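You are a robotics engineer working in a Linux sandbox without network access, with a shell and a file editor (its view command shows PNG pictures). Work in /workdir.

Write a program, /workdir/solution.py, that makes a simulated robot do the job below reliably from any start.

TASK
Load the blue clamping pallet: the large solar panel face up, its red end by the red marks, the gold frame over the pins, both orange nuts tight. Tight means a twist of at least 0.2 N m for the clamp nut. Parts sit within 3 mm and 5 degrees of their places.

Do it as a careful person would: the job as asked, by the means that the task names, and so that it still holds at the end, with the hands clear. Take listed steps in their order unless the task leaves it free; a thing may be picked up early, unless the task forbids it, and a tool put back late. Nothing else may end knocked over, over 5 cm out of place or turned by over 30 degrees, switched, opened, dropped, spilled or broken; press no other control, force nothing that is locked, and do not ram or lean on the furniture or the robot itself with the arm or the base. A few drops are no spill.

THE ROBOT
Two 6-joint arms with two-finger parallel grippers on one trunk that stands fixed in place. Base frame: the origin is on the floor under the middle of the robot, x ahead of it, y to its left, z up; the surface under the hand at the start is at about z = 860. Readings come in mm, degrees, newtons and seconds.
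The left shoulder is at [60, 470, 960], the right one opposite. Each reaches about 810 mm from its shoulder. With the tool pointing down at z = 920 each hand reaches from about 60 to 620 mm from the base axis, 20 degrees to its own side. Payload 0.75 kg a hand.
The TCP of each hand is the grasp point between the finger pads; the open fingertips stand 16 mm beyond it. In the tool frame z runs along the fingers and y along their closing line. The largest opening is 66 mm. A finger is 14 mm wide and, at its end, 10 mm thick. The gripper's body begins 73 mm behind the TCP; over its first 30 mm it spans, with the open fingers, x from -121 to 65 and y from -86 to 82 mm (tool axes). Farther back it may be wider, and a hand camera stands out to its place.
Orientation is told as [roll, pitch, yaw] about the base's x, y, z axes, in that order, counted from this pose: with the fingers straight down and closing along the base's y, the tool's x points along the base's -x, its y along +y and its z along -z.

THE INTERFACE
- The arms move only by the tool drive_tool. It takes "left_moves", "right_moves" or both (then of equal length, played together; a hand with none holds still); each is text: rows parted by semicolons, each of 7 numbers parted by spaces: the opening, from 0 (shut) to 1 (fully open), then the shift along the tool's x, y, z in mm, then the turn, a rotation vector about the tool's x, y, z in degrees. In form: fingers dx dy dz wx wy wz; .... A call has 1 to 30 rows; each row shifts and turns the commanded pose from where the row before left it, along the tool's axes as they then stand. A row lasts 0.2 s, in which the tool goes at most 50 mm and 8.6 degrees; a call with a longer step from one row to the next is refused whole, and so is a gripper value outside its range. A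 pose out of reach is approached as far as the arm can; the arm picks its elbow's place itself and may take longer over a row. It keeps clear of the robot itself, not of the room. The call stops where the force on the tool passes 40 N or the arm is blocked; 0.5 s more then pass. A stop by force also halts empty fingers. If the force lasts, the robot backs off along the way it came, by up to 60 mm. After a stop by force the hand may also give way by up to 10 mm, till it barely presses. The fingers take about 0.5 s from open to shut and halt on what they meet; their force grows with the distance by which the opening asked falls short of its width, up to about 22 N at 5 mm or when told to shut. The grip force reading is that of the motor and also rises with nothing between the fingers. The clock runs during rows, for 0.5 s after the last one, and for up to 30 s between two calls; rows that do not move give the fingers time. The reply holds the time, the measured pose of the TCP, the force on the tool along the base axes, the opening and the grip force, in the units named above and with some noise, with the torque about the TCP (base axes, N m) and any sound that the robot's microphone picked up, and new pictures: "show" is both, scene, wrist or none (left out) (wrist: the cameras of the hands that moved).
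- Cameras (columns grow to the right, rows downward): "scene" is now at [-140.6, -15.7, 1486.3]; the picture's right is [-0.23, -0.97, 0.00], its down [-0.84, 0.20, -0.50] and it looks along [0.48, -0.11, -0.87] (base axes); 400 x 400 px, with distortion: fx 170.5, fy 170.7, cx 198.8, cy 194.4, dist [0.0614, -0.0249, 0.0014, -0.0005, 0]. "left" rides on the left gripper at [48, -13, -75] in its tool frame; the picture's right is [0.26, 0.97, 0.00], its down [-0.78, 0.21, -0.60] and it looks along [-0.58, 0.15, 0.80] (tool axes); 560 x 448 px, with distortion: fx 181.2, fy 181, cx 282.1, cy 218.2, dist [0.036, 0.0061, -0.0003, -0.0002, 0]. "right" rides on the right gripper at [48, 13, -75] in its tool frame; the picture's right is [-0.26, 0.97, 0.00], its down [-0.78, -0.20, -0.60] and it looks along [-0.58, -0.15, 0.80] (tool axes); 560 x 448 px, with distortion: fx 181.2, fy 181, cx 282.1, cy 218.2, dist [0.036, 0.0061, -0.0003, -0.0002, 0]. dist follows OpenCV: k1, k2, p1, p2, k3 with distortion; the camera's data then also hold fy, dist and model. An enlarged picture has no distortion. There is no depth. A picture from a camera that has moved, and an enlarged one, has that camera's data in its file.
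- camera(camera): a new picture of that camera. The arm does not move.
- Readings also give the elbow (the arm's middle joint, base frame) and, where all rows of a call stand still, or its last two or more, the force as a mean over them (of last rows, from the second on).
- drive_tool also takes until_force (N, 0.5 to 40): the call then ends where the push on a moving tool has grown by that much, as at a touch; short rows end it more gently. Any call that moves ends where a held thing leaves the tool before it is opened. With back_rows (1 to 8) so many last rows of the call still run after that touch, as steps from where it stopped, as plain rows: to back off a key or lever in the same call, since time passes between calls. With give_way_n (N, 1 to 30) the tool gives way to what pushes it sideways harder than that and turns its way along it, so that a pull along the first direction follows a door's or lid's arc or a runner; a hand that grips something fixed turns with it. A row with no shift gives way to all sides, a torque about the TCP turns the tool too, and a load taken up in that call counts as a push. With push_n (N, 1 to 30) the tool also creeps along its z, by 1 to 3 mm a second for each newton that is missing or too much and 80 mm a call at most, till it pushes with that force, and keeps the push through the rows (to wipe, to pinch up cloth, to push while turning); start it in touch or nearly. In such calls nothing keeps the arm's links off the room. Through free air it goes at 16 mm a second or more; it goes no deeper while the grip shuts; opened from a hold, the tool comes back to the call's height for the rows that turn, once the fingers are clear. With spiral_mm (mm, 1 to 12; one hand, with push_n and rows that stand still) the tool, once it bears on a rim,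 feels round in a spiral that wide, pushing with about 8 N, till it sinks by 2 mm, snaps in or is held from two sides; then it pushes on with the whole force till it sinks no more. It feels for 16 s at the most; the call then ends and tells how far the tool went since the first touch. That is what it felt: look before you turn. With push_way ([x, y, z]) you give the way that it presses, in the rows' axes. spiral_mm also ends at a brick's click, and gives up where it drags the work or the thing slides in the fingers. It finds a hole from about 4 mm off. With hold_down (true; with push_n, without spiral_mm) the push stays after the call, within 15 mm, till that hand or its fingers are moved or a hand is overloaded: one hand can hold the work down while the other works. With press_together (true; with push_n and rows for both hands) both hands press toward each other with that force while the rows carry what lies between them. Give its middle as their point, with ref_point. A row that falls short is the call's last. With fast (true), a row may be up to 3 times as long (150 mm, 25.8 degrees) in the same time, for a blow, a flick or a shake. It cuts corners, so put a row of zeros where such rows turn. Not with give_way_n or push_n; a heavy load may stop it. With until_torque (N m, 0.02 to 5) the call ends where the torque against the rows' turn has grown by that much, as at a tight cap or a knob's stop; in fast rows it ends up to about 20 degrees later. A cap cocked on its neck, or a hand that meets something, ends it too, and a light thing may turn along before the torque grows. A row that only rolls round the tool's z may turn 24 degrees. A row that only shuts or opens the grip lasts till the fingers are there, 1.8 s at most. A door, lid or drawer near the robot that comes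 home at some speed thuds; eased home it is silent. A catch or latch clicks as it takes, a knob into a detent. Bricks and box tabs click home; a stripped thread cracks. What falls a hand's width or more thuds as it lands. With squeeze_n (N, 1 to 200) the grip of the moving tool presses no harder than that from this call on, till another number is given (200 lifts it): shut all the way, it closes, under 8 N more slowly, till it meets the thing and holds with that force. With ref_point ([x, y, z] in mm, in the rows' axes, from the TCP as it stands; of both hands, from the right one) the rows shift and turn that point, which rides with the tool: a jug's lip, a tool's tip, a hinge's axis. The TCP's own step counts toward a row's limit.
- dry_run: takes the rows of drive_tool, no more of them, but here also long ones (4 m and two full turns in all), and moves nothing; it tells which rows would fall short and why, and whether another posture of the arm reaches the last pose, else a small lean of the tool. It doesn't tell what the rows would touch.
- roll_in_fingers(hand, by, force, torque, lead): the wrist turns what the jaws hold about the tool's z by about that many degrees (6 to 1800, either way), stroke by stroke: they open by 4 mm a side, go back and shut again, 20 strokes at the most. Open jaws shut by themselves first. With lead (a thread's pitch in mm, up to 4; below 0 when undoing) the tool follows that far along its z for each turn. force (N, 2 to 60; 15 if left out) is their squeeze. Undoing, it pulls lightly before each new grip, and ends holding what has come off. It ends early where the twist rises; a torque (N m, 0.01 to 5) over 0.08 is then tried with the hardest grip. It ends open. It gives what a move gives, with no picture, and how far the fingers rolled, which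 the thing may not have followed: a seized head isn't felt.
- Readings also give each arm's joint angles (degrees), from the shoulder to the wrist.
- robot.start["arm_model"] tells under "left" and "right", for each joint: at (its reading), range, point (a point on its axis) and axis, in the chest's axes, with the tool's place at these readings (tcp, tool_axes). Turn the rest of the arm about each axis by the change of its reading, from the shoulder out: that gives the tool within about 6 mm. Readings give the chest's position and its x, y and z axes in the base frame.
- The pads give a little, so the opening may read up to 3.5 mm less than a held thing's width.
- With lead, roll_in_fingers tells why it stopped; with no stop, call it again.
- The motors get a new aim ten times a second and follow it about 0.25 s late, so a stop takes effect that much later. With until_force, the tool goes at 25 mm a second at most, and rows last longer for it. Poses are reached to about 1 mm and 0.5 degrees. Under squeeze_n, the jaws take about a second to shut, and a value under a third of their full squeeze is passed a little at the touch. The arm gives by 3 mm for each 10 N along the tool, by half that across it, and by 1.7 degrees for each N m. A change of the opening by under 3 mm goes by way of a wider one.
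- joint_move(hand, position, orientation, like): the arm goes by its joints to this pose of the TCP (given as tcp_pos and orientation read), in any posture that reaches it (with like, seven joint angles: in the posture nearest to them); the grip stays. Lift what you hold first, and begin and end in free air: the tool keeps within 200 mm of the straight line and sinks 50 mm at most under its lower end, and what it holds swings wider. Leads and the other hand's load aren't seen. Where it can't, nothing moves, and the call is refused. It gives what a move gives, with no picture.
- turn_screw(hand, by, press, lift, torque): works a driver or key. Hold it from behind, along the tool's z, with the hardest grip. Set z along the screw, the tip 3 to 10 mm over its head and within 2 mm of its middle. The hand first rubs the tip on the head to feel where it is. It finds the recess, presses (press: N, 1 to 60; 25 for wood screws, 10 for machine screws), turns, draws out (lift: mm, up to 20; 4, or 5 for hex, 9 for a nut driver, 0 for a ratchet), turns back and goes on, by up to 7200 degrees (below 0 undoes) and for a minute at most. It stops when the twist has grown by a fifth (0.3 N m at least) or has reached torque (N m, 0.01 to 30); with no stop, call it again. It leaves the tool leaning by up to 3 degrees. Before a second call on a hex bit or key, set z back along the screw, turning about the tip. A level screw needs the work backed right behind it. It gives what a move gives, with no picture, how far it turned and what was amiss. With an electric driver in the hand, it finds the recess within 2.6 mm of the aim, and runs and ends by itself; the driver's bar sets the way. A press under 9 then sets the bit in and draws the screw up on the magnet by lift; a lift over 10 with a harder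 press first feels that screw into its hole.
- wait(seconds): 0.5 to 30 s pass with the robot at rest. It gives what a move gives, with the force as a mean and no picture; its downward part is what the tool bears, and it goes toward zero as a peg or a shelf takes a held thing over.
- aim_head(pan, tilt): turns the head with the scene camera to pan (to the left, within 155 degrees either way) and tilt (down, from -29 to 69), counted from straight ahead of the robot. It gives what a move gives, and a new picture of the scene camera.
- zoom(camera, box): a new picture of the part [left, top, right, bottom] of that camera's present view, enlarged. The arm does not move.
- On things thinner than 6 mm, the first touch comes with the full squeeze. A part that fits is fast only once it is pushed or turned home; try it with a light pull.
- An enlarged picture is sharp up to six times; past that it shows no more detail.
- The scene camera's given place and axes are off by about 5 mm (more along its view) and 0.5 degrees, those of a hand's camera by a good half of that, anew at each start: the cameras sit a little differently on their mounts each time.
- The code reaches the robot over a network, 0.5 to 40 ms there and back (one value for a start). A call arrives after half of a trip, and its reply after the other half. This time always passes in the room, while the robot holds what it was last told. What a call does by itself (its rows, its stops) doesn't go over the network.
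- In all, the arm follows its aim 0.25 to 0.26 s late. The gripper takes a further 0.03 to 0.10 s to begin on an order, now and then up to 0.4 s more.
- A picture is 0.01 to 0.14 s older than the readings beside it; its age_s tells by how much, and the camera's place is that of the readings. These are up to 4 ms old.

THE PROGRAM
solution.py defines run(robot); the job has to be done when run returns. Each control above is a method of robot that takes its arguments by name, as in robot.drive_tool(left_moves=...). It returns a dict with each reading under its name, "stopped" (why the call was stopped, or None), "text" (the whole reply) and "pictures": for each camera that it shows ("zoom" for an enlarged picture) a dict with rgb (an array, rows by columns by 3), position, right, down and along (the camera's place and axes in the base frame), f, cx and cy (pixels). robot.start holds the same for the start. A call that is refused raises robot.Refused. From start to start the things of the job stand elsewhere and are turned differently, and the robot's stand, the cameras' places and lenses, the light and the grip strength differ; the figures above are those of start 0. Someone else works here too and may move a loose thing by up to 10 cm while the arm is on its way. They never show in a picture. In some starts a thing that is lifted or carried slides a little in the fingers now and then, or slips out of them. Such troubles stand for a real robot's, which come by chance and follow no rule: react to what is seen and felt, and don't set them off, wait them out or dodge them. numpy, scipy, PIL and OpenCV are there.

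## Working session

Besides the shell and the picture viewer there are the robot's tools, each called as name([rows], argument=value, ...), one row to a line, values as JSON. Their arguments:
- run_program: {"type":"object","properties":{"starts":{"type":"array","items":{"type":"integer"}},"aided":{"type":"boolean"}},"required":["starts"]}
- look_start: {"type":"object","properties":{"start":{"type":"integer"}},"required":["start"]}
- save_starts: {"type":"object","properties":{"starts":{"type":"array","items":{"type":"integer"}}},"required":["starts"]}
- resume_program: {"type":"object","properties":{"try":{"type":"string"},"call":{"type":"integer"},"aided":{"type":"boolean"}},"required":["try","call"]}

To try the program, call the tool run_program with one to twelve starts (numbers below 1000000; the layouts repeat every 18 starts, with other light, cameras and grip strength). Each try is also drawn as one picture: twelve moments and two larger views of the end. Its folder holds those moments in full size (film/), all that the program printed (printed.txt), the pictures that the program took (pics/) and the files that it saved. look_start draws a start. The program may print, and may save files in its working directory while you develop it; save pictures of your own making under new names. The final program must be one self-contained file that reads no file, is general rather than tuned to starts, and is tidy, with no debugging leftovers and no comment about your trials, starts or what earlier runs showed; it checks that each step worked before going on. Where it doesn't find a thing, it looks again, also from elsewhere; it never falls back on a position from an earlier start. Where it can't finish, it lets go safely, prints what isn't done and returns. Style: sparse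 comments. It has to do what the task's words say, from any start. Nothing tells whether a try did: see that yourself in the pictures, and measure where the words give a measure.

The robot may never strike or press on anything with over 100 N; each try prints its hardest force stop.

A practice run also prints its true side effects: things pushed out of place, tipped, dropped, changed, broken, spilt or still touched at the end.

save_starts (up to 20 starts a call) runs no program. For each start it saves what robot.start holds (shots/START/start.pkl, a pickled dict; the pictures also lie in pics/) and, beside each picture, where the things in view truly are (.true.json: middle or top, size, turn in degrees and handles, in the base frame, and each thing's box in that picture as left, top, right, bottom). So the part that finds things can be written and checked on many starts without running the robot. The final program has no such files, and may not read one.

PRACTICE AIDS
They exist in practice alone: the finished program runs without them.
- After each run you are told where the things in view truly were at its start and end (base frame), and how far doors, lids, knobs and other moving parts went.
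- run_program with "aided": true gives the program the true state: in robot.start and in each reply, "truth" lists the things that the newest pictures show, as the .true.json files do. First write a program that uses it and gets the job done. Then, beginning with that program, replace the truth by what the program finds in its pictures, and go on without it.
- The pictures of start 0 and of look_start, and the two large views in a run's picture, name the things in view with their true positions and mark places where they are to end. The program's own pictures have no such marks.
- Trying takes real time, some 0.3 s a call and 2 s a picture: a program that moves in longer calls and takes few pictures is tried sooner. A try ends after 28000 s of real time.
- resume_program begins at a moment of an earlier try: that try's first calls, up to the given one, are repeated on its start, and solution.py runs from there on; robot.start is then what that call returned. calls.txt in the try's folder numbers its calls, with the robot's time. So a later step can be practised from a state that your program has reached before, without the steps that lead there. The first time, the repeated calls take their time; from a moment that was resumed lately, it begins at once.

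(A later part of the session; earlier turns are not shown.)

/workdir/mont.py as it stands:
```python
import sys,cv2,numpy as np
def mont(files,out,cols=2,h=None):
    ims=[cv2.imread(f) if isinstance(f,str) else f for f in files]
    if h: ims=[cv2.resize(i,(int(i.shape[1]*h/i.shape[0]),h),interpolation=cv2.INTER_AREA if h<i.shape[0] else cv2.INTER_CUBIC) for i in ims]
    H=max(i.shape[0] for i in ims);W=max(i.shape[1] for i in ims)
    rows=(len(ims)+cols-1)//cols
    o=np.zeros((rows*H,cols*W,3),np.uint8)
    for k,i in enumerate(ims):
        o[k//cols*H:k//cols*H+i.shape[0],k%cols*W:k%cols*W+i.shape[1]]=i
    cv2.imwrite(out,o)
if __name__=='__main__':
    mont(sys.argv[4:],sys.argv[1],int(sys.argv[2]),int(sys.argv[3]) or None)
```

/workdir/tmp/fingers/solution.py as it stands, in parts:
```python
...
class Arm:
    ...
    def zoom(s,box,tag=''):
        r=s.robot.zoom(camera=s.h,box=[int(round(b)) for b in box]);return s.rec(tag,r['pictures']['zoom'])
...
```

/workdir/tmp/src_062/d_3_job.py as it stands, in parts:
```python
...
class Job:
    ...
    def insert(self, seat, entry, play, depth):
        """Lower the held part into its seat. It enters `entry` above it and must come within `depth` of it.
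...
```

run_program(starts=[166,167,168,169,170,171,172,173,174,175,176,177])

```text
start 166: the program ran to its end; ended at 1100 s after 991 calls; force stops 0; side effects: none; picture: runs/062_start166/film.png
truly, at the start (base frame, mm): clamping pallet middle [552.0, -3.0, 878.0], turned -124.0 degrees; large solar panel middle [457.0, -212.0, 871.0], turned -21.0 degrees; clamp frame middle [565.0, 171.0, 864.0], turned 179.0 degrees; clamp nut middle [489.0, 254.0, 867.0], turned 125.0 degrees; clamp nut middle [423.0, 270.0, 867.0], turned -144.0 degrees; ribbed parts board middle [504.0, -215.0, 867.0], turned -88.0 degrees; belt switch middle [725.0, 205.0, 924.0], turned to 50.0 degrees (shut 0.0, open 100.0); stopper switch middle [725.0, 150.0, 924.0], turned to 0.0 degrees (shut 0.0, open 90.0); clamp switch middle [725.0, 95.0, 924.0], turned to 0.0 degrees (shut 0.0, open 90.0); reset button middle [725.0, 40.0, 917.0], slid to -0.0 (shut 0.0, open 4.0)
truly, at the end (base frame, mm): clamping pallet middle [542.0, -2.0, 878.0], turned -129.0 degrees; large solar panel middle [542.0, -1.0, 879.0], turned -129.0 degrees; clamp frame middle [542.0, -2.0, 885.0], turned -129.0 degrees; clamp nut middle [580.0, 46.0, 896.0], turned -83.0 degrees; clamp nut middle [503.0, -49.0, 896.0], turned 43.0 degrees; ribbed parts board middle [503.0, -218.0, 867.0], turned -88.0 degrees
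truly, parts that move: belt switch turns from 0 (shut) to 100 (open) degrees: 50 at the start, 50 to 50 on the way, 50 at the end; stopper switch turns from 0 (shut) to 90 (open) degrees: 0 at the start, 0 to 0 on the way, 0 at the end; clamp switch turns from 0 (shut) to 90 (open) degrees: 0 at the start, 0 to 0 on the way, 0 at the end; reset button slides from 0 (shut) to 4 (open) mm: -0 at the start, -0 to -0 on the way, -0 at the end; emergency stop button slides from 0 (shut) to 8 (open) mm: 0 at the start, 0 to 0 on the way, 0 at the end; main switch turns from 0 (shut) to 90 (open) degrees: 90 at the start, 90 to 90 on the way, 90 at the end; supplies cupboard door turns from 0 (shut) to 110 (open) degrees: 0 at the start, 0 to 0 on the way, 0 at the end; test button slides from 0 (shut) to 4 (open) mm: -0 at the start, -0 to -0 on the way, -0 at the end
The pallet is loaded and both nuts are tight.

start 167: the program ran to its end; ended at 712 s after 649 calls; force stops 0; side effects: none; picture: runs/062_start167/film.png
truly, at the start (base frame, mm): clamping pallet middle [332.0, 39.0, 878.0], turned -114.0 degrees; large solar panel middle [338.0, -197.0, 869.0], turned 114.0 degrees; clamp frame middle [425.0, 211.0, 864.0], turned 174.0 degrees; clamp nut middle [287.0, 230.0, 867.0], turned 169.0 degrees; clamp nut middle [333.0, 290.0, 867.0], turned 87.0 degrees; ribbed parts board middle [393.0, -202.0, 867.0], turned -78.0 degrees; emergency stop button middle [575.0, -30.0, 939.0], slid to 0.0 (shut 0.0, open 8.0); main switch middle [575.0, 35.0, 923.0], turned to 90.0 degrees (shut 0.0, open 90.0); belt switch middle [575.0, 255.0, 924.0], turned to 50.0 degrees (shut 0.0, open 100.0); reset button middle [575.0, 90.0, 917.0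], slid to -0.0 (shut 0.0, open 4.0); stopper switch middle [575.0, 200.0, 924.0], turned to 0.0 degrees (shut 0.0, open 90.0); wiping sponge middle [550.0, -122.0, 871.0]; clamp switch middle [575.0, 145.0, 924.0], turned to 0.0 degrees (shut 0.0, open 90.0); ink pad middle [553.0, -200.0, 865.0], turned -90.0 degrees; rubber stamp middle [555.0, -262.0, 890.0], turned -2.0 degrees
truly, at the end (base frame, mm): clamping pallet middle [348.0, 31.0, 878.0], turned -131.0 degrees; large solar panel middle [348.0, 31.0, 879.0], turned -131.0 degrees; clamp frame middle [349.0, 31.0, 885.0], turned -131.0 degrees; clamp nut middle [308.0, -15.0, 896.0], turned -40.0 degrees; clamp nut middle [389.0, 77.0, 896.0], turned -84.0 degrees; ribbed parts board middle [387.0, -204.0, 867.0], turned -75.0 degrees; belt switch middle [575.0, 255.0, 924.0], turned to 50.0 degrees (shut 0.0, open 100.0); rubber stamp middle [555.0, -262.0, 890.0], turned -2.0 degrees; stopper switch middle [575.0, 200.0, 924.0], turned to 0.0 degrees (shut 0.0, open 90.0); ink pad middle [553.0, -200.0, 865.0], turned -90.0 degrees; clamp switch middle [575.0, 145.0, 924.0], turned to 0.0 degrees (shut 0.0, open 90.0)
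truly, parts that move: emergency stop button slides from 0 (shut) to 8 (open) mm: 0 at the start, 0 to 0 on the way, 0 at the end; main switch turns from 0 (shut) to 90 (open) degrees: 90 at the start, 90 to 90 on the way, 90 at the end; belt switch turns from 0 (shut) to 100 (open) degrees: 50 at the start, 50 to 50 on the way, 50 at the end; reset button slides from 0 (shut) to 4 (open) mm: -0 at the start, -0 to -0 on the way, -0 at the end; stopper switch turns from 0 (shut) to 90 (open) degrees: 0 at the start, 0 to 0 on the way, 0 at the end; clamp switch turns from 0 (shut) to 90 (open) degrees: 0 at the start, 0 to 0 on the way, 0 at the end; test button slides from 0 (shut) to 4 (open) mm: -0 at the start, -0 to -0 on the way, -0 at the end; supplies cupboard door turns from 0 (shut) to 110 (open) degrees: 0 at the start, 0 to 0 on the way, 0 at the end
The pallet is loaded and both nuts are tight.

start 168: the program ran to its end; ended at 858 s after 822 calls; force stops 0; side effects: none; picture: runs/062_start168/film.png
truly, at the start (base frame, mm): clamping pallet middle [336.0, 29.0, 878.0], turned 105.0 degrees; large solar panel middle [383.0, -160.0, 875.0], turned 35.0 degrees; clamp frame middle [446.0, 162.0, 864.0], turned 88.0 degrees; clamp nut middle [382.0, 231.0, 867.0], turned 74.0 degrees; clamp nut middle [288.0, 258.0, 867.0], turned 15.0 degrees; belt switch middle [575.0, 205.0, 924.0], turned to 50.0 degrees (shut 0.0, open 100.0); ribbed parts board middle [362.0, -202.0, 867.0], turned -101.0 degrees; stopper switch middle [575.0, 150.0, 924.0], turned to 0.0 degrees (shut 0.0, open 90.0); clamp switch middle [575.0, 95.0, 924.0], turned to 0.0 degrees (shut 0.0, open 90.0); emergency stop button middle [575.0,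 -80.0, 939.0], slid to 0.0 (shut 0.0, open 8.0); main switch middle [575.0, -15.0, 923.0], turned to 90.0 degrees (shut 0.0, open 90.0); reset button middle [575.0, 40.0, 917.0], slid to -0.0 (shut 0.0, open 4.0); wiping sponge middle [550.0, -172.0, 871.0]; ink pad middle [553.0, -250.0, 865.0], turned -90.0 degrees; rubber stamp middle [555.0, -312.0, 890.0], turned -2.0 degrees
truly, at the end (base frame, mm): clamping pallet middle [331.0, 33.0, 878.0], turned 82.0 degrees; large solar panel middle [332.0, 33.0, 879.0], turned 82.0 degrees; clamp frame middle [331.0, 32.0, 885.0], turned 82.0 degrees; clamp nut middle [340.0, 93.0, 896.0], turned 170.0 degrees; clamp nut middle [322.0, -28.0, 896.0], turned -175.0 degrees; ribbed parts board middle [362.0, -202.0, 867.0], turned -101.0 degrees; rubber stamp middle [555.0, -312.0, 890.0], turned -2.0 degrees; ink pad middle [553.0, -250.0, 865.0], turned -90.0 degrees; belt switch middle [575.0, 205.0, 924.0], turned to 50.0 degrees (shut 0.0, open 100.0); wiping sponge middle [550.0, -172.0, 871.0]; stopper switch middle [575.0, 150.0, 924.0], turned to 0.0 degrees (shut 0.0, open 90.0)
truly, parts that move: belt switch turns from 0 (shut) to 100 (open) degrees: 50 at the start, 50 to 50 on the way, 50 at the end; stopper switch turns from 0 (shut) to 90 (open) degrees: 0 at the start, 0 to 0 on the way, 0 at the end; clamp switch turns from 0 (shut) to 90 (open) degrees: 0 at the start, 0 to 0 on the way, 0 at the end; emergency stop button slides from 0 (shut) to 8 (open) mm: 0 at the start, 0 to 0 on the way, 0 at the end; main switch turns from 0 (shut) to 90 (open) degrees: 90 at the start, 90 to 90 on the way, 90 at the end; reset button slides from 0 (shut) to 4 (open) mm: -0 at the start, -0 to -0 on the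 way, -0 at the end; test button slides from 0 (shut) to 4 (open) mm: -0 at the start, -0 to -0 on the way, -0 at the end
The pallet is loaded and both nuts are tight.

start 169: the program ran to its end; ended at 701 s after 643 calls; force stops 0; side effects: none; picture: runs/062_start169/film.png
truly, at the start (base frame, mm): clamping pallet middle [323.0, -24.0, 878.0], turned -77.0 degrees; large solar panel middle [471.0, -213.0, 861.0], turned -93.0 degrees; clamp frame middle [399.0, 165.0, 864.0], turned -12.0 degrees; clamp nut middle [346.0, 281.0, 867.0], turned 21.0 degrees; clamp nut middle [409.0, 273.0, 867.0], turned 26.0 degrees; belt switch middle [575.0, 205.0, 924.0], turned to 50.0 degrees (shut 0.0, open 100.0); ribbed parts board middle [360.0, -210.0, 867.0], turned -90.0 degrees; stopper switch middle [575.0, 150.0, 924.0], turned to 0.0 degrees (shut 0.0, open 90.0); clamp switch middle [575.0, 95.0, 924.0], turned to 0.0 degrees (shut 0.0, open 90.0); emergency stop button middle [575.0, -80.0, 939.0], slid to 0.0 (shut 0.0, open 8.0); reset button middle [575.0, 40.0, 917.0], slid to -0.0 (shut 0.0, open 4.0); main switch middle [575.0, -15.0, 923.0], turned to 90.0 degrees (shut 0.0, open 90.0); wiping sponge middle [550.0, -172.0, 871.0]; ink pad middle [553.0, -250.0, 865.0], turned -90.0 degrees; rubber stamp middle [555.0, -312.0, 890.0], turned -2.0 degrees
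truly, at the end (base frame, mm): clamping pallet middle [330.0, -20.0, 878.0], turned -84.0 degrees; large solar panel middle [330.0, -21.0, 879.0], turned -84.0 degrees; clamp frame middle [330.0, -21.0, 885.0], turned -84.0 degrees; clamp nut middle [336.0, -81.0, 896.0], turned 27.0 degrees; clamp nut middle [324.0, 40.0, 896.0], turned 42.0 degrees; ribbed parts board middle [360.0, -210.0, 867.0], turned -90.0 degrees; rubber stamp middle [555.0, -312.0, 890.0], turned -2.0 degrees; ink pad middle [553.0, -250.0, 865.0], turned -90.0 degrees; belt switch middle [575.0, 205.0, 924.0], turned to 50.0 degrees (shut 0.0, open 100.0); stopper switch middle [575.0, 150.0, 924.0], turned to 0.0 degrees (shut 0.0, open 90.0); wiping sponge middle [550.0, -172.0, 871.0]
truly, parts that move: belt switch turns from 0 (shut) to 100 (open) degrees: 50 at the start, 50 to 50 on the way, 50 at the end; stopper switch turns from 0 (shut) to 90 (open) degrees: 0 at the start, 0 to 0 on the way, 0 at the end; clamp switch turns from 0 (shut) to 90 (open) degrees: 0 at the start, 0 to 0 on the way, 0 at the end; emergency stop button slides from 0 (shut) to 8 (open) mm: 0 at the start, 0 to 0 on the way, 0 at the end; reset button slides from 0 (shut) to 4 (open) mm: -0 at the start, -0 to -0 on the way, -0 at the end; main switch turns from 0 (shut) to 90 (open) degrees: 90 at the start, 90 to 90 on the way, 90 at the end; test button slides from 0 (shut) to 4 (open) mm: -0 at the start, -0 to -0 on the way, -0 at the end; supplies cupboard door turns from 0 (shut) to 110 (open) degrees: 0 at the start, 0 to 0 on the way, 0 at the end
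The pallet is loaded and both nuts are tight.

start 170: the program ran to its end; ended at 888 s after 806 calls; force stops 0; side effects: none; picture: runs/062_start170/film.png
truly, at the start (base frame, mm): clamping pallet middle [471.0, -78.0, 878.0], turned -103.0 degrees; large solar panel middle [449.0, -280.0, 869.0], turned 99.0 degrees; clamp frame middle [508.0, 84.0, 864.0], turned -9.0 degrees; clamp nut middle [445.0, 210.0, 867.0], turned 85.0 degrees; clamp nut middle [551.0, 226.0, 867.0], turned -142.0 degrees; ribbed parts board middle [512.0, -289.0, 867.0], turned -67.0 degrees; belt switch middle [675.0, 155.0, 924.0], turned to 50.0 degrees (shut 0.0, open 100.0); stopper switch middle [675.0, 100.0, 924.0], turned to 0.0 degrees (shut 0.0, open 90.0); clamp switch middle [675.0, 45.0, 924.0], turned to 0.0 degrees (shut 0.0, open 90.0); emergency stop button middle [675.0, -130.0, 939.0], slid to 0.0 (shut 0.0, open 8.0); main switch middle [675.0, -65.0, 923.0], turned to 90.0 degrees (shut 0.0, open 90.0); reset button middle [675.0, -10.0, 917.0], slid to -0.0 (shut 0.0, open 4.0); wiping sponge middle [650.0, -222.0, 871.0]
truly, at the end (base frame, mm): clamping pallet middle [467.0, -78.0, 878.0], turned -104.0 degrees; large solar panel middle [466.0, -79.0, 879.0], turned -105.0 degrees; clamp frame middle [467.0, -78.0, 885.0], turned -104.0 degrees; clamp nut middle [451.0, -137.0, 896.0], turned -53.0 degrees; clamp nut middle [482.0, -19.0, 896.0], turned 32.0 degrees; ribbed parts board middle [513.0, -289.0, 867.0], turned -67.0 degrees; rubber stamp middle [655.0, -362.0, 890.0], turned -2.0 degrees; ink pad middle [653.0, -300.0, 865.0], turned -90.0 degrees
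truly, parts that move: belt switch turns from 0 (shut) to 100 (open) degrees: 50 at the start, 50 to 50 on the way, 50 at the end; stopper switch turns from 0 (shut) to 90 (open) degrees: 0 at the start, 0 to 0 on the way, 0 at the end; clamp switch turns from 0 (shut) to 90 (open) degrees: 0 at the start, 0 to 0 on the way, 0 at the end; emergency stop button slides from 0 (shut) to 8 (open) mm: 0 at the start, 0 to 0 on the way, 0 at the end; main switch turns from 0 (shut) to 90 (open) degrees: 90 at the start, 90 to 90 on the way, 90 at the end; reset button slides from 0 (shut) to 4 (open) mm: -0 at the start, -0 to -0 on the way, -0 at the end; supplies cupboard door turns from 0 (shut) to 110 (open) degrees: 0 at the start, 0 to 0 on the way, 0 at the end; test button slides from 0 (shut) to 4 (open) mm: -0 at the start, -0 to -0 on the way, -0 at the end
The pallet is loaded and both nuts are tight.

start 171: the program ran to its end; ended at 941 s after 853 calls; force stops 0; side effects: none; picture: runs/062_start171/film.png
truly, at the start (base frame, mm): clamping pallet middle [474.0, 65.0, 878.0], turned 15.0 degrees; large solar panel middle [428.0, -95.0, 871.0], turned -149.0 degrees; clamp frame middle [478.0, 246.0, 864.0], turned 16.0 degrees; clamp nut middle [399.0, 375.0, 867.0], turned -143.0 degrees; clamp nut middle [494.0, 444.0, 867.0], turned 171.0 degrees; ribbed parts board middle [492.0, -122.0, 867.0], turned -71.0 degrees; emergency stop button middle [675.0, 20.0, 939.0], slid to 0.0 (shut 0.0, open 8.0); wiping sponge middle [650.0, -72.0, 871.0]; main switch middle [675.0, 85.0, 923.0], turned to 90.0 degrees (shut 0.0, open 90.0); belt switch middle [675.0, 305.0, 924.0], turned to 50.0 degrees (shut 0.0, open 100.0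); ink pad middle [653.0, -150.0, 865.0], turned -90.0 degrees; reset button middle [675.0, 140.0, 917.0], slid to -0.0 (shut 0.0, open 4.0); stopper switch middle [675.0, 250.0, 924.0], turned to 0.0 degrees (shut 0.0, open 90.0)
truly, at the end (base frame, mm): clamping pallet middle [476.0, 70.0, 878.0], turned 8.0 degrees; large solar panel middle [476.0, 70.0, 879.0], turned 8.0 degrees; clamp frame middle [476.0, 70.0, 885.0], turned 9.0 degrees; clamp nut middle [536.0, 78.0, 896.0], turned -177.0 degrees; clamp nut middle [415.0, 61.0, 896.0], turned 92.0 degrees; belt switch middle [675.0, 305.0, 924.0], turned to 50.0 degrees (shut 0.0, open 100.0); ribbed parts board middle [492.0, -122.0, 867.0], turned -71.0 degrees; stopper switch middle [675.0, 250.0, 924.0], turned to 0.0 degrees (shut 0.0, open 90.0)
truly, parts that move: emergency stop button slides from 0 (shut) to 8 (open) mm: 0 at the start, 0 to 0 on the way, 0 at the end; main switch turns from 0 (shut) to 90 (open) degrees: 90 at the start, 90 to 90 on the way, 90 at the end; belt switch turns from 0 (shut) to 100 (open) degrees: 50 at the start, 50 to 50 on the way, 50 at the end; reset button slides from 0 (shut) to 4 (open) mm: -0 at the start, -0 to -0 on the way, -0 at the end; stopper switch turns from 0 (shut) to 90 (open) degrees: 0 at the start, 0 to 0 on the way, 0 at the end; clamp switch turns from 0 (shut) to 90 (open) degrees: 0 at the start, 0 to 0 on the way, 0 at the end; supplies cupboard door turns from 0 (shut) to 110 (open) degrees: 0 at the start, 0 to 0 on the way, 0 at the end; test button slides from 0 (shut) to 4 (open) mm: -0 at the start, -0 to -0 on the way, -0 at the end
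The pallet is loaded and both nuts are tight.

start 172: the program ran to its end; ended at 847 s after 758 calls; force stops 0; side effects: none; picture: runs/062_start172/film.png
truly, at the start (base frame, mm): clamping pallet middle [418.0, 18.0, 878.0], turned -40.0 degrees; large solar panel middle [527.0, -206.0, 861.0], turned 85.0 degrees; clamp frame middle [450.0, 203.0, 864.0], turned 1.0 degrees; clamp nut middle [400.0, 368.0, 867.0], turned -64.0 degrees; clamp nut middle [335.0, 314.0, 867.0], turned 50.0 degrees; ribbed parts board middle [410.0, -160.0, 867.0], turned -90.0 degrees; belt switch middle [625.0, 255.0, 924.0], turned to 50.0 degrees (shut 0.0, open 100.0); stopper switch middle [625.0, 200.0, 924.0], turned to 0.0 degrees (shut 0.0, open 90.0); emergency stop button middle [625.0, -30.0, 939.0], slid to 0.0 (shut 0.0, open 8.0); main switch middle [625.0, 35.0, 923.0], turned to 90.0 degrees (shut 0.0, open 90.0); clamp switch middle [625.0, 145.0, 924.0], turned to 0.0 degrees (shut 0.0, open 90.0); wiping sponge middle [600.0, -122.0, 871.0]; reset button middle [625.0, 90.0, 917.0], slid to -0.0 (shut 0.0, open 4.0); ink pad middle [603.0, -200.0, 865.0], turned -90.0 degrees; rubber stamp middle [605.0, -262.0, 890.0], turned -2.0 degrees
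truly, at the end (base frame, mm): clamping pallet middle [427.0, 40.0, 878.0], turned -30.0 degrees; large solar panel middle [428.0, 40.0, 879.0], turned -29.0 degrees; clamp frame middle [428.0, 40.0, 885.0], turned -29.0 degrees; clamp nut middle [374.0, 71.0, 896.0], turned -62.0 degrees; clamp nut middle [480.0, 10.0, 896.0], turned 10.0 degrees; ribbed parts board middle [410.0, -160.0, 867.0], turned -90.0 degrees; belt switch middle [625.0, 255.0, 924.0], turned to 50.0 degrees (shut 0.0, open 100.0); rubber stamp middle [605.0, -262.0, 890.0], turned -2.0 degrees; stopper switch middle [625.0, 200.0, 924.0], turned to 0.0 degrees (shut 0.0, open 90.0)
truly, parts that move: belt switch turns from 0 (shut) to 100 (open) degrees: 50 at the start, 50 to 50 on the way, 50 at the end; stopper switch turns from 0 (shut) to 90 (open) degrees: 0 at the start, 0 to 0 on the way, 0 at the end; emergency stop button slides from 0 (shut) to 8 (open) mm: 0 at the start, 0 to 0 on the way, 0 at the end; main switch turns from 0 (shut) to 90 (open) degrees: 90 at the start, 90 to 90 on the way, 90 at the end; clamp switch turns from 0 (shut) to 90 (open) degrees: 0 at the start, 0 to 0 on the way, 0 at the end; reset button slides from 0 (shut) to 4 (open) mm: -0 at the start, -0 to -0 on the way, -0 at the end; test button slides from 0 (shut) to 4 (open) mm: -0 at the start, -0 to -0 on the way, -0 at the end
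The pallet is loaded and both nuts are tight.

start 173: the program ran to its end; ended at 780 s after 713 calls; force stops 0; side effects: none; picture: runs/062_start173/film.png
truly, at the start (base frame, mm): clamping pallet middle [377.0, 45.0, 878.0], turned -86.0 degrees; large solar panel middle [382.0, -181.0, 865.0], turned 126.0 degrees; clamp frame middle [397.0, 193.0, 864.0], turned -4.0 degrees; clamp nut middle [343.0, 325.0, 867.0], turned 64.0 degrees; clamp nut middle [396.0, 259.0, 867.0], turned -177.0 degrees; ribbed parts board middle [454.0, -143.0, 867.0], turned -88.0 degrees; belt switch middle [625.0, 255.0, 924.0], turned to 50.0 degrees (shut 0.0, open 100.0); stopper switch middle [625.0, 200.0, 924.0], turned to 0.0 degrees (shut 0.0, open 90.0); clamp switch middle [625.0, 145.0, 924.0], turned to 0.0 degrees (shut 0.0, open 90.0); emergency stop button middle [625.0, -30.0, 939.0], slid to 0.0 (shut 0.0, open 8.0); wiping sponge middle [600.0, -122.0, 871.0]; main switch middle [625.0, 35.0, 923.0], turned to 90.0 degrees (shut 0.0, open 90.0); ink pad middle [603.0, -200.0, 865.0], turned -90.0 degrees; rubber stamp middle [605.0, -262.0, 890.0], turned -2.0 degrees
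truly, at the end (base frame, mm): clamping pallet middle [355.0, 54.0, 878.0], turned -94.0 degrees; large solar panel middle [355.0, 54.0, 879.0], turned -94.0 degrees; clamp frame middle [355.0, 55.0, 885.0], turned -94.0 degrees; clamp nut middle [360.0, 115.0, 896.0], turned -125.0 degrees; clamp nut middle [351.0, -7.0, 896.0], turned -51.0 degrees; ribbed parts board middle [454.0, -143.0, 867.0], turned -88.0 degrees; rubber stamp middle [605.0, -262.0, 890.0], turned -2.0 degrees; belt switch middle [625.0, 255.0, 924.0], turned to 50.0 degrees (shut 0.0, open 100.0); ink pad middle [603.0, -200.0, 865.0], turned -90.0 degrees; stopper switch middle [625.0, 200.0, 924.0], turned to 0.0 degrees (shut 0.0, open 90.0)
truly, parts that move: belt switch turns from 0 (shut) to 100 (open) degrees: 50 at the start, 50 to 50 on the way, 50 at the end; stopper switch turns from 0 (shut) to 90 (open) degrees: 0 at the start, 0 to 0 on the way, 0 at the end; clamp switch turns from 0 (shut) to 90 (open) degrees: 0 at the start, 0 to 0 on the way, 0 at the end; emergency stop button slides from 0 (shut) to 8 (open) mm: 0 at the start, 0 to 0 on the way, 0 at the end; main switch turns from 0 (shut) to 90 (open) degrees: 90 at the start, 90 to 90 on the way, 90 at the end; test button slides from 0 (shut) to 4 (open) mm: -0 at the start, -0 to -0 on the way, -0 at the end; supplies cupboard door turns from 0 (shut) to 110 (open) degrees: 0 at the start, 0 to 0 on the way, 0 at the end
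The pallet is loaded and both nuts are tight.

start 174: the program ran to its end; ended at 835 s after 761 calls; force stops 0; side effects: none; picture: runs/062_start174/film.png
truly, at the start (base frame, mm): clamping pallet middle [407.0, 50.0, 878.0], turned -176.0 degrees; large solar panel middle [281.0, -129.0, 864.0], turned -149.0 degrees; clamp frame middle [417.0, 184.0, 864.0], turned 149.0 degrees; clamp nut middle [294.0, 137.0, 867.0], turned -153.0 degrees; clamp nut middle [305.0, 218.0, 867.0], turned 65.0 degrees; ribbed parts board middle [362.0, -121.0, 867.0], turned -84.0 degrees; stopper switch middle [575.0, 250.0, 924.0], turned to 0.0 degrees (shut 0.0, open 90.0); clamp switch middle [575.0, 195.0, 924.0], turned to 0.0 degrees (shut 0.0, open 90.0); belt switch middle [575.0, 305.0, 924.0], turned to 50.0 degrees (shut 0.0, open 100.0); reset button middle [575.0, 140.0, 917.0], slid to -0.0 (shut 0.0, open 4.0); emergency stop button middle [575.0, 20.0, 939.0], slid to 0.0 (shut 0.0, open 8.0); wiping sponge middle [550.0, -72.0, 871.0]; main switch middle [575.0, 85.0, 923.0], turned to 90.0 degrees (shut 0.0, open 90.0); ink pad middle [553.0, -150.0, 865.0], turned -90.0 degrees; rubber stamp middle [555.0, -212.0, 890.0], turned -2.0 degrees
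truly, at the end (base frame, mm): clamping pallet middle [405.0, 53.0, 878.0], turned -176.0 degrees; large solar panel middle [405.0, 53.0, 879.0], turned -176.0 degrees; clamp frame middle [404.0, 52.0, 885.0], turned -176.0 degrees; clamp nut middle [344.0, 49.0, 896.0], turned -175.0 degrees; clamp nut middle [465.0, 56.0, 896.0], turned -48.0 degrees; belt switch middle [575.0, 305.0, 924.0], turned to 50.0 degrees (shut 0.0, open 100.0); stopper switch middle [575.0, 250.0, 924.0], turned to 0.0 degrees (shut 0.0, open 90.0); ribbed parts board middle [362.0, -121.0, 867.0], turned -84.0 degrees; rubber stamp middle [555.0, -212.0, 890.0], turned -2.0 degrees; clamp switch middle [575.0, 195.0, 924.0], turned to 0.0 degrees (shut 0.0, open 90.0); ink pad middle [553.0, -150.0, 865.0], turned -90.0 degrees; reset button middle [575.0, 140.0, 917.0], slid to -0.0 (shut 0.0, open 4.0)
truly, parts that move: stopper switch turns from 0 (shut) to 90 (open) degrees: 0 at the start, 0 to 0 on the way, 0 at the end; clamp switch turns from 0 (shut) to 90 (open) degrees: 0 at the start, 0 to 0 on the way, 0 at the end; belt switch turns from 0 (shut) to 100 (open) degrees: 50 at the start, 50 to 50 on the way, 50 at the end; reset button slides from 0 (shut) to 4 (open) mm: -0 at the start, -0 to -0 on the way, -0 at the end; emergency stop button slides from 0 (shut) to 8 (open) mm: 0 at the start, 0 to 0 on the way, 0 at the end; main switch turns from 0 (shut) to 90 (open) degrees: 90 at the start, 90 to 90 on the way, 90 at the end; test button slides from 0 (shut) to 4 (open) mm: -0 at the start, -0 to -0 on the way, -0 at the end; supplies cupboard door turns from 0 (shut) to 110 (open) degrees: 0 at the start, 0 to 0 on the way, 0 at the end
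The pallet is loaded and both nuts are tight.

start 175: the program ran to its end; ended at 851 s after 760 calls; force stops 0; side effects: none; picture: runs/062_start175/film.png
truly, at the start (base frame, mm): clamping pallet middle [373.0, -23.0, 878.0], turned -39.0 degrees; large solar panel middle [379.0, -253.0, 875.0], turned -50.0 degrees; clamp frame middle [369.0, 163.0, 864.0], turned 166.0 degrees; clamp nut middle [354.0, 253.0, 867.0], turned -78.0 degrees; clamp nut middle [446.0, 257.0, 867.0], turned -7.0 degrees; ribbed parts board middle [394.0, -236.0, 867.0], turned -85.0 degrees; belt switch middle [575.0, 205.0, 924.0], turned to 50.0 degrees (shut 0.0, open 100.0); emergency stop button middle [575.0, -80.0, 939.0], slid to 0.0 (shut 0.0, open 8.0); stopper switch middle [575.0, 150.0, 924.0], turned to 0.0 degrees (shut 0.0, open 90.0); main switch middle [575.0, -15.0, 923.0], turned to 90.0 degrees (shut 0.0, open 90.0); reset button middle [575.0, 40.0, 917.0], slid to -0.0 (shut 0.0, open 4.0); clamp switch middle [575.0, 95.0, 924.0], turned to 0.0 degrees (shut 0.0, open 90.0); wiping sponge middle [550.0, -172.0, 871.0]; ink pad middle [553.0, -250.0, 865.0], turned -90.0 degrees; rubber stamp middle [555.0, -312.0, 890.0], turned -2.0 degrees
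truly, at the end (base frame, mm): clamping pallet middle [370.0, -17.0, 878.0], turned -24.0 degrees; large solar panel middle [370.0, -17.0, 879.0], turned -24.0 degrees; clamp frame middle [369.0, -17.0, 885.0], turned -23.0 degrees; clamp nut middle [426.0, -42.0, 896.0], turned 33.0 degrees; clamp nut middle [314.0, 7.0, 896.0], turned 13.0 degrees; ribbed parts board middle [394.0, -236.0, 867.0], turned -85.0 degrees; rubber stamp middle [555.0, -312.0, 890.0], turned -2.0 degrees; ink pad middle [553.0, -250.0, 865.0], turned -90.0 degrees; belt switch middle [575.0, 205.0, 924.0], turned to 50.0 degrees (shut 0.0, open 100.0); wiping sponge middle [550.0, -172.0, 871.0]; stopper switch middle [575.0, 150.0, 924.0], turned to 0.0 degrees (shut 0.0, open 90.0)
truly, parts that move: belt switch turns from 0 (shut) to 100 (open) degrees: 50 at the start, 50 to 50 on the way, 50 at the end; emergency stop button slides from 0 (shut) to 8 (open) mm: 0 at the start, 0 to 0 on the way, 0 at the end; stopper switch turns from 0 (shut) to 90 (open) degrees: 0 at the start, 0 to 0 on the way, 0 at the end; main switch turns from 0 (shut) to 90 (open) degrees: 90 at the start, 90 to 90 on the way, 90 at the end; reset button slides from 0 (shut) to 4 (open) mm: -0 at the start, -0 to -0 on the way, -0 at the end; clamp switch turns from 0 (shut) to 90 (open) degrees: 0 at the start, 0 to 0 on the way, 0 at the end; test button slides from 0 (shut) to 4 (open) mm: -0 at the start, -0 to -0 on the way, -0 at the end
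The pallet is loaded and both nuts are tight.

start 176: the program ran to its end; ended at 946 s after 869 calls; force stops 0; side effects: none; picture: runs/062_start176/film.png
truly, at the start (base frame, mm): clamping pallet middle [389.0, 36.0, 878.0], turned 106.0 degrees; large solar panel middle [399.0, -192.0, 864.0], turned -99.0 degrees; clamp frame middle [356.0, 230.0, 864.0], turned -130.0 degrees; clamp nut middle [454.0, 384.0, 867.0], turned 73.0 degrees; clamp nut middle [466.0, 239.0, 867.0], turned -75.0 degrees; ribbed parts board middle [325.0, -190.0, 867.0], turned -83.0 degrees; belt switch middle [575.0, 255.0, 924.0], turned to 50.0 degrees (shut 0.0, open 100.0); stopper switch middle [575.0, 200.0, 924.0], turned to 0.0 degrees (shut 0.0, open 90.0); clamp switch middle [575.0, 145.0, 924.0], turned to 0.0 degrees (shut 0.0, open 90.0); emergency stop button middle [575.0, -30.0, 939.0], slid to 0.0 (shut 0.0, open 8.0); reset button middle [575.0, 90.0, 917.0], slid to -0.0 (shut 0.0, open 4.0); main switch middle [575.0, 35.0, 923.0], turned to 90.0 degrees (shut 0.0, open 90.0); wiping sponge middle [550.0, -122.0, 871.0]; ink pad middle [553.0, -200.0, 865.0], turned -90.0 degrees; rubber stamp middle [555.0, -262.0, 890.0], turned -2.0 degrees
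truly, at the end (base frame, mm): clamping pallet middle [371.0, 34.0, 878.0], turned 104.0 degrees; large solar panel middle [371.0, 34.0, 879.0], turned 105.0 degrees; clamp frame middle [371.0, 34.0, 885.0], turned 105.0 degrees; clamp nut middle [387.0, -25.0, 896.0], turned -81.0 degrees; clamp nut middle [356.0, 93.0, 896.0], turned 126.0 degrees; ribbed parts board middle [329.0, -190.0, 867.0], turned -83.0 degrees; belt switch middle [575.0, 255.0, 924.0], turned to 50.0 degrees (shut 0.0, open 100.0); rubber stamp middle [555.0, -262.0, 890.0], turned -2.0 degrees; stopper switch middle [575.0, 200.0, 924.0], turned to 0.0 degrees (shut 0.0, open 90.0); ink pad middle [553.0, -200.0, 865.0], turned -90.0 degrees; clamp switch middle [575.0, 145.0, 924.0], turned to 0.0 degrees (shut 0.0, open 90.0)
truly, parts that move: belt switch turns from 0 (shut) to 100 (open) degrees: 50 at the start, 50 to 50 on the way, 50 at the end; stopper switch turns from 0 (shut) to 90 (open) degrees: 0 at the start, 0 to 0 on the way, 0 at the end; clamp switch turns from 0 (shut) to 90 (open) degrees: 0 at the start, 0 to 0 on the way, 0 at the end; emergency stop button slides from 0 (shut) to 8 (open) mm: 0 at the start, 0 to 0 on the way, 0 at the end; reset button slides from 0 (shut) to 4 (open) mm: -0 at the start, -0 to -0 on the way, -0 at the end; main switch turns from 0 (shut) to 90 (open) degrees: 90 at the start, 90 to 90 on the way, 90 at the end; test button slides from 0 (shut) to 4 (open) mm: -0 at the start, -0 to -0 on the way, -0 at the end; dross drawer slides from 0 (shut) to 42 (open) mm: 0 at the start, 0 to 0 on the way, 0 at the end
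The pallet is loaded and both nuts are tight.

start 177: the program ran to its end; ended at 886 s after 784 calls; force stops 0; side effects: none; picture: runs/062_start177/film.png
truly, at the start (base frame, mm): clamping pallet middle [401.0, -69.0, 878.0], turned 64.0 degrees; large solar panel middle [340.0, -281.0, 866.0], turned 65.0 degrees; clamp frame middle [386.0, 103.0, 864.0], turned 14.0 degrees; clamp nut middle [265.0, 230.0, 867.0], turned 162.0 degrees; clamp nut middle [455.0, 251.0, 867.0], turned 51.0 degrees; ribbed parts board middle [393.0, -299.0, 867.0], turned -114.0 degrees; emergency stop button middle [575.0, -130.0, 939.0], slid to 0.0 (shut 0.0, open 8.0); main switch middle [575.0, -65.0, 923.0], turned to 90.0 degrees (shut 0.0, open 90.0); reset button middle [575.0, -10.0, 917.0], slid to -0.0 (shut 0.0, open 4.0); wiping sponge middle [550.0, -222.0, 871.0]; belt switch middle [575.0, 155.0, 924.0], turned to 50.0 degrees (shut 0.0, open 100.0); stopper switch middle [575.0, 100.0, 924.0], turned to 0.0 degrees (shut 0.0, open 90.0); clamp switch middle [575.0, 45.0, 924.0], turned to 0.0 degrees (shut 0.0, open 90.0); ink pad middle [553.0, -300.0, 865.0], turned -90.0 degrees; rubber stamp middle [555.0, -362.0, 890.0], turned -2.0 degrees
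truly, at the end (base frame, mm): clamping pallet middle [398.0, -66.0, 878.0], turned 56.0 degrees; large solar panel middle [398.0, -66.0, 879.0], turned 56.0 degrees; clamp frame middle [398.0, -66.0, 885.0], turned 56.0 degrees; clamp nut middle [432.0, -15.0, 896.0], turned 176.0 degrees; clamp nut middle [364.0, -117.0, 896.0], turned -167.0 degrees; ribbed parts board middle [393.0, -298.0, 867.0], turned -114.0 degrees; rubber stamp middle [555.0, -362.0, 890.0], turned -2.0 degrees; ink pad middle [553.0, -300.0, 865.0], turned -90.0 degrees; wiping sponge middle [550.0, -222.0, 871.0]; belt switch middle [575.0, 155.0, 924.0], turned to 50.0 degrees (shut 0.0, open 100.0); emergency stop button middle [575.0, -130.0, 939.0], slid to 0.0 (shut 0.0, open 8.0)
truly, parts that move: emergency stop button slides from 0 (shut) to 8 (open) mm: 0 at the start, 0 to 0 on the way, 0 at the end; main switch turns from 0 (shut) to 90 (open) degrees: 90 at the start, 90 to 90 on the way, 90 at the end; reset button slides from 0 (shut) to 4 (open) mm: -0 at the start, -0 to -0 on the way, -0 at the end; belt switch turns from 0 (shut) to 100 (open) degrees: 50 at the start, 50 to 50 on the way, 50 at the end; stopper switch turns from 0 (shut) to 90 (open) degrees: 0 at the start, 0 to 0 on the way, 0 at the end; clamp switch turns from 0 (shut) to 90 (open) degrees: 0 at the start, 0 to 0 on the way, 0 at the end; supplies cupboard door turns from 0 (shut) to 110 (open) degrees: 0 at the start, 0 to 0 on the way, 0 at the end; test button slides from 0 (shut) to 4 (open) mm: -0 at the start, -0 to -0 on the way, -0 at the end
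The pallet is loaded and both nuts are tight.
```

View /workdir/runs/062_start166/film.png

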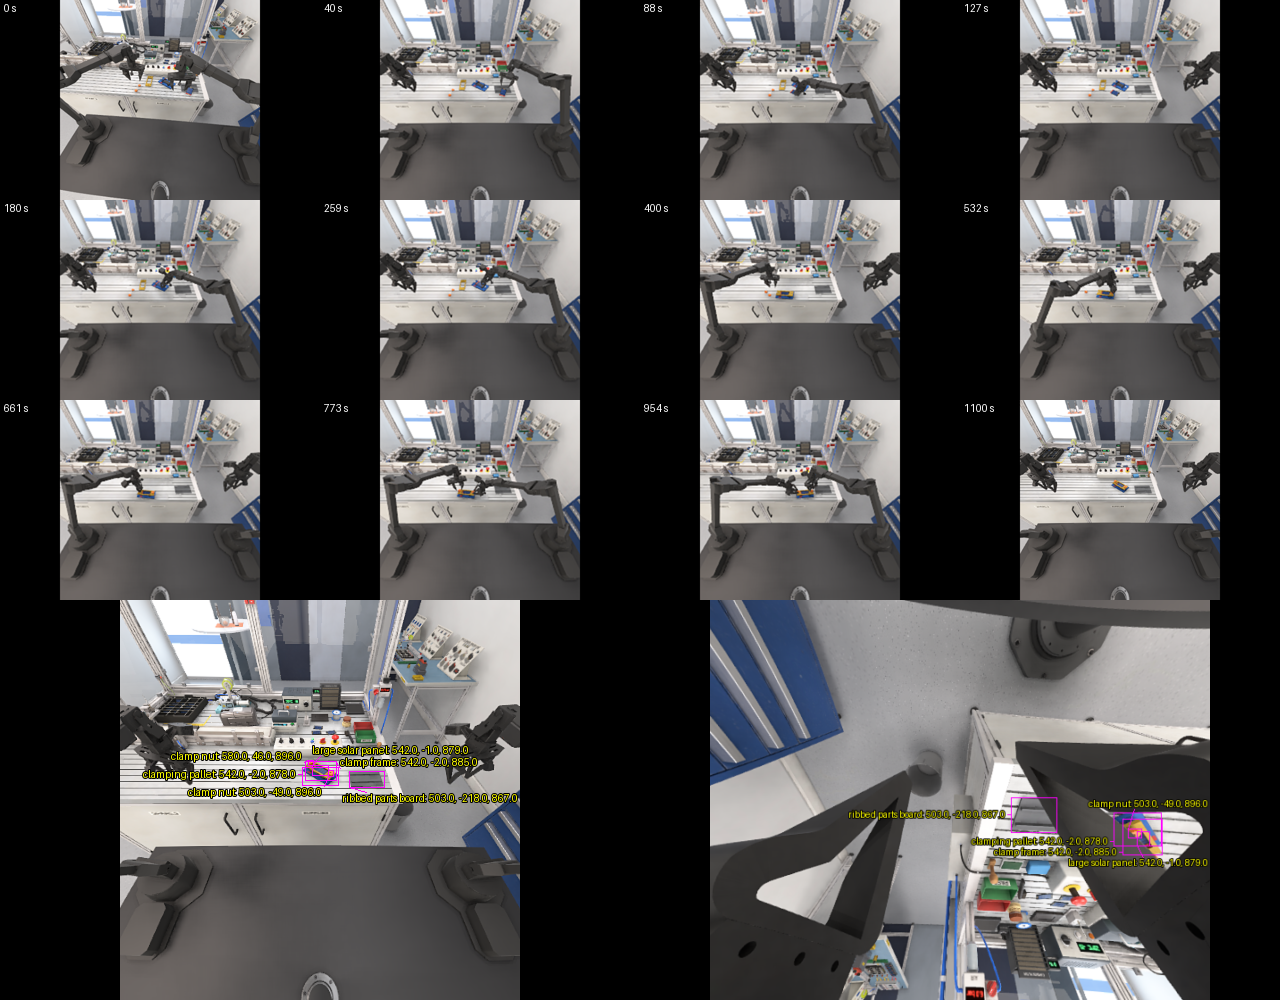

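```bash
cd /workdir; ls runs/062_start166; head -5 runs/062_start166/calls.txt | cut -c1-250; for d in runs/062_*; do echo $d $(grep -c "" $d/calls.txt) aim_head $(grep -c aim_head $d/calls.txt) left $(grep -c "left the tool" $d/calls.txt) stop $(grep -ci "stopped" $d/calls.txt) sound $(grep -ci "thud\|crack" $d/calls.txt); done
```

```text
calls.txt
film
film.png
pics
printed.txt
solution.py
1 0.8 s joint_move
2 1.6 s joint_move
3 4.2 s drive_tool
4 4.2 s zoom
5 8.9 s drive_tool
runs/062_start166 991 aim_head 3 left 0 stop 0 sound 0
runs/062_start167 649 aim_head 1 left 0 stop 0 sound 0
runs/062_start168 822 aim_head 1 left 0 stop 0 sound 0
runs/062_start169 643 aim_head 1 left 0 stop 0 sound 0
runs/062_start170 806 aim_head 2 left 0 stop 0 sound 0
runs/062_start171 853 aim_head 1 left 0 stop 0 sound 0
runs/062_start172 758 aim_head 1 left 0 stop 0 sound 0
runs/062_start173 713 aim_head 1 left 0 stop 0 sound 0
runs/062_start174 761 aim_head 1 left 0 stop 0 sound 0
runs/062_start175 760 aim_head 1 left 0 stop 0 sound 0
runs/062_start176 869 aim_head 2 left 0 stop 0 sound 0
runs/062_start177 784 aim_head 2 left 0 stop 0 sound 0
```

```bash
cd /workdir && cat tmp/pv.py; for s in 166 170 176 177; do echo == $s; grep -n "aim_head" runs/062_start$s/calls.txt; ls runs/062_start$s/pics | grep png | head -60 | tr '\n' ' '; echo; done
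```

```text
import cv2,glob,sys
sys.path.insert(0,'/workdir')
from mont import mont
run=glob.glob('/workdir/runs/%s*'%sys.argv[1])[0]
ims=[]
for n in sys.argv[2:]:
    f=glob.glob(run+'/pics/%03d_*.png'%int(n))[0]
    im=cv2.imread(f);im=cv2.resize(im,(450,360));cv2.putText(im,f.split('/')[-1],(5,20),0,.7,(0,0,255),2);ims.append(im)
mont(ims,'/workdir/tmp/a.png',4)
== 166
10:10 15.4 s aim_head
93:93 103.5 s aim_head
361:361 405.4 s aim_head
000_left.png 000_right.png 000_scene.png 004_zoom.png 007_zoom.png 009_zoom.png 012_scene.png 013_zoom.png 014_zoom.png 015_zoom.png 018_zoom.png 019_zoom.png 021_zoom.png 022_zoom.png 025_zoom.png 026_zoom.png 027_zoom.png 030_zoom.png 037_zoom.png 043_zoom.png 051_zoom.png 053_zoom.png 1016_zoom.png 1017_zoom.png 1019_zoom.png 1026_zoom.png 1032_zoom.png 1043_zoom.png 108_scene.png 109_zoom.png 110_zoom.png 111_zoom.png 114_zoom.png 115_zoom.png 117_zoom.png 118_zoom.png 121_zoom.png 122_zoom.png 126_zoom.png 127_zoom.png 130_zoom.png 137_zoom.png 143_zoom.png 159_zoom.png 161_zoom.png 164_zoom.png 171_zoom.png 174_zoom.png 192_zoom.png 196_zoom.png 198_zoom.png 205_zoom.png 209_zoom.png 224_zoom.png 226_zoom.png 228_zoom.png 235_zoom.png 237_zoom.png 258_zoom.png 263_zoom.png 
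== 170
17:17 27.3 s aim_head
108:108 120.1 s aim_head
000_left.png 000_right.png 000_scene.png 004_zoom.png 007_zoom.png 009_zoom.png 013_zoom.png 016_zoom.png 018_zoom.png 021_scene.png 022_zoom.png 023_zoom.png 024_zoom.png 027_zoom.png 028_zoom.png 030_zoom.png 031_zoom.png 034_zoom.png 035_zoom.png 036_zoom.png 039_zoom.png 048_zoom.png 052_zoom.png 060_zoom.png 062_zoom.png 066_zoom.png 074_zoom.png 085_zoom.png 089_zoom.png 094_zoom.png 096_zoom.png 098_zoom.png 111_zoom.png 126_scene.png 127_zoom.png 128_zoom.png 129_zoom.png 132_zoom.png 133_zoom.png 135_zoom.png 136_zoom.png 139_zoom.png 142_zoom.png 146_zoom.png 155_zoom.png 157_zoom.png 159_zoom.png 164_zoom.png 168_zoom.png 183_zoom.png 188_zoom.png 191_zoom.png 202_zoom.png 208_zoom.png 222_zoom.png 226_zoom.png 227_zoom.png 229_zoom.png 230_zoom.png 232_zoom.png 
== 176
7:7 10.7 s aim_head
108:108 126.4 s aim_head
000_left.png 000_right.png 000_scene.png 004_zoom.png 007_zoom.png 008_scene.png 009_zoom.png 010_zoom.png 011_zoom.png 014_zoom.png 015_zoom.png 017_zoom.png 018_zoom.png 021_zoom.png 022_zoom.png 023_zoom.png 026_zoom.png 032_zoom.png 038_zoom.png 046_zoom.png 048_zoom.png 052_zoom.png 068_zoom.png 072_zoom.png 078_zoom.png 083_zoom.png 087_zoom.png 088_zoom.png 091_zoom.png 092_zoom.png 095_zoom.png 104_zoom.png 109_zoom.png 116_zoom.png 118_zoom.png 126_scene.png 127_zoom.png 128_zoom.png 129_zoom.png 132_zoom.png 133_zoom.png 135_zoom.png 136_zoom.png 139_zoom.png 149_zoom.png 155_zoom.png 161_zoom.png 164_zoom.png 180_zoom.png 183_zoom.png 190_zoom.png 195_zoom.png 206_zoom.png 208_zoom.png 211_zoom.png 213_zoom.png 216_zoom.png 237_zoom.png 242_zoom.png 244_zoom.png 
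== 177
10:10 16.1 s aim_head
53:53 92.0 s aim_head
000_left.png 000_right.png 000_scene.png 005_zoom.png 007_zoom.png 010_zoom.png 012_scene.png 013_zoom.png 014_zoom.png 015_zoom.png 018_zoom.png 019_zoom.png 021_zoom.png 022_zoom.png 025_zoom.png 026_zoom.png 027_zoom.png 030_zoom.png 062_scene.png 063_zoom.png 064_zoom.png 065_zoom.png 068_zoom.png 069_zoom.png 071_zoom.png 072_zoom.png 074_zoom.png 076_zoom.png 085_zoom.png 090_zoom.png 096_zoom.png 098_zoom.png 101_zoom.png 115_zoom.png 118_zoom.png 123_zoom.png 127_zoom.png 130_zoom.png 143_zoom.png 153_zoom.png 165_zoom.png 169_zoom.png 170_zoom.png 172_zoom.png 173_zoom.png 176_zoom.png 186_zoom.png 192_zoom.png 199_zoom.png 202_zoom.png 204_zoom.png 206_zoom.png 209_zoom.png 222_zoom.png 226_zoom.png 229_zoom.png 234_zoom.png 242_zoom.png 254_zoom.png 257_zoom.png 
```

```bash
cd /workdir && ls runs/062_start166/pics | grep png | sort -n | awk -F_ '$1>330 && $1<470' | tr '\n' ' '; python3 - <<'E'
import cv2,glob,sys
sys.path.insert(0,'/workdir')
from mont import mont
def near(s,lo,hi):
    fs=[(int(f.split('/')[-1].split('_')[0]),f) for f in glob.glob('/workdir/runs/062_start%d/pics/*zoom.png'%s)]
    return [f for n,f in sorted(fs) if lo<=n<=hi]
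ims=[]
for s,ns in ((166,(27,53,117,118)),(170,(96,98,111,136)),(176,(109,116,118,136)),(177,(27,30,72,76))):
    for n in ns:
        f=near(s,n,n)[0];im=cv2.resize(cv2.imread(f),(375,300));cv2.putText(im,'%d:%d'%(s,n),(5,20),0,.7,(0,0,255),2);ims.append(im)
mont(ims,'/workdir/tmp/a.png',4)
E
```

```text
333_zoom.png 341_zoom.png 347_zoom.png 349_zoom.png 351_zoom.png 353_zoom.png 355_zoom.png 363_zoom.png 367_zoom.png 369_zoom.png 375_zoom.png 381_zoom.png 391_zoom.png 393_zoom.png 399_scene.png 400_zoom.png 401_zoom.png 402_zoom.png 404_zoom.png 405_zoom.png 407_zoom.png 408_zoom.png 410_zoom.png 418_zoom.png 422_zoom.png 429_zoom.png 431_zoom.png 434_zoom.png 435_zoom.png 438_zoom.png 439_zoom.png 443_zoom.png 444_zoom.png 463_zoom.png 464_zoom.png 
```

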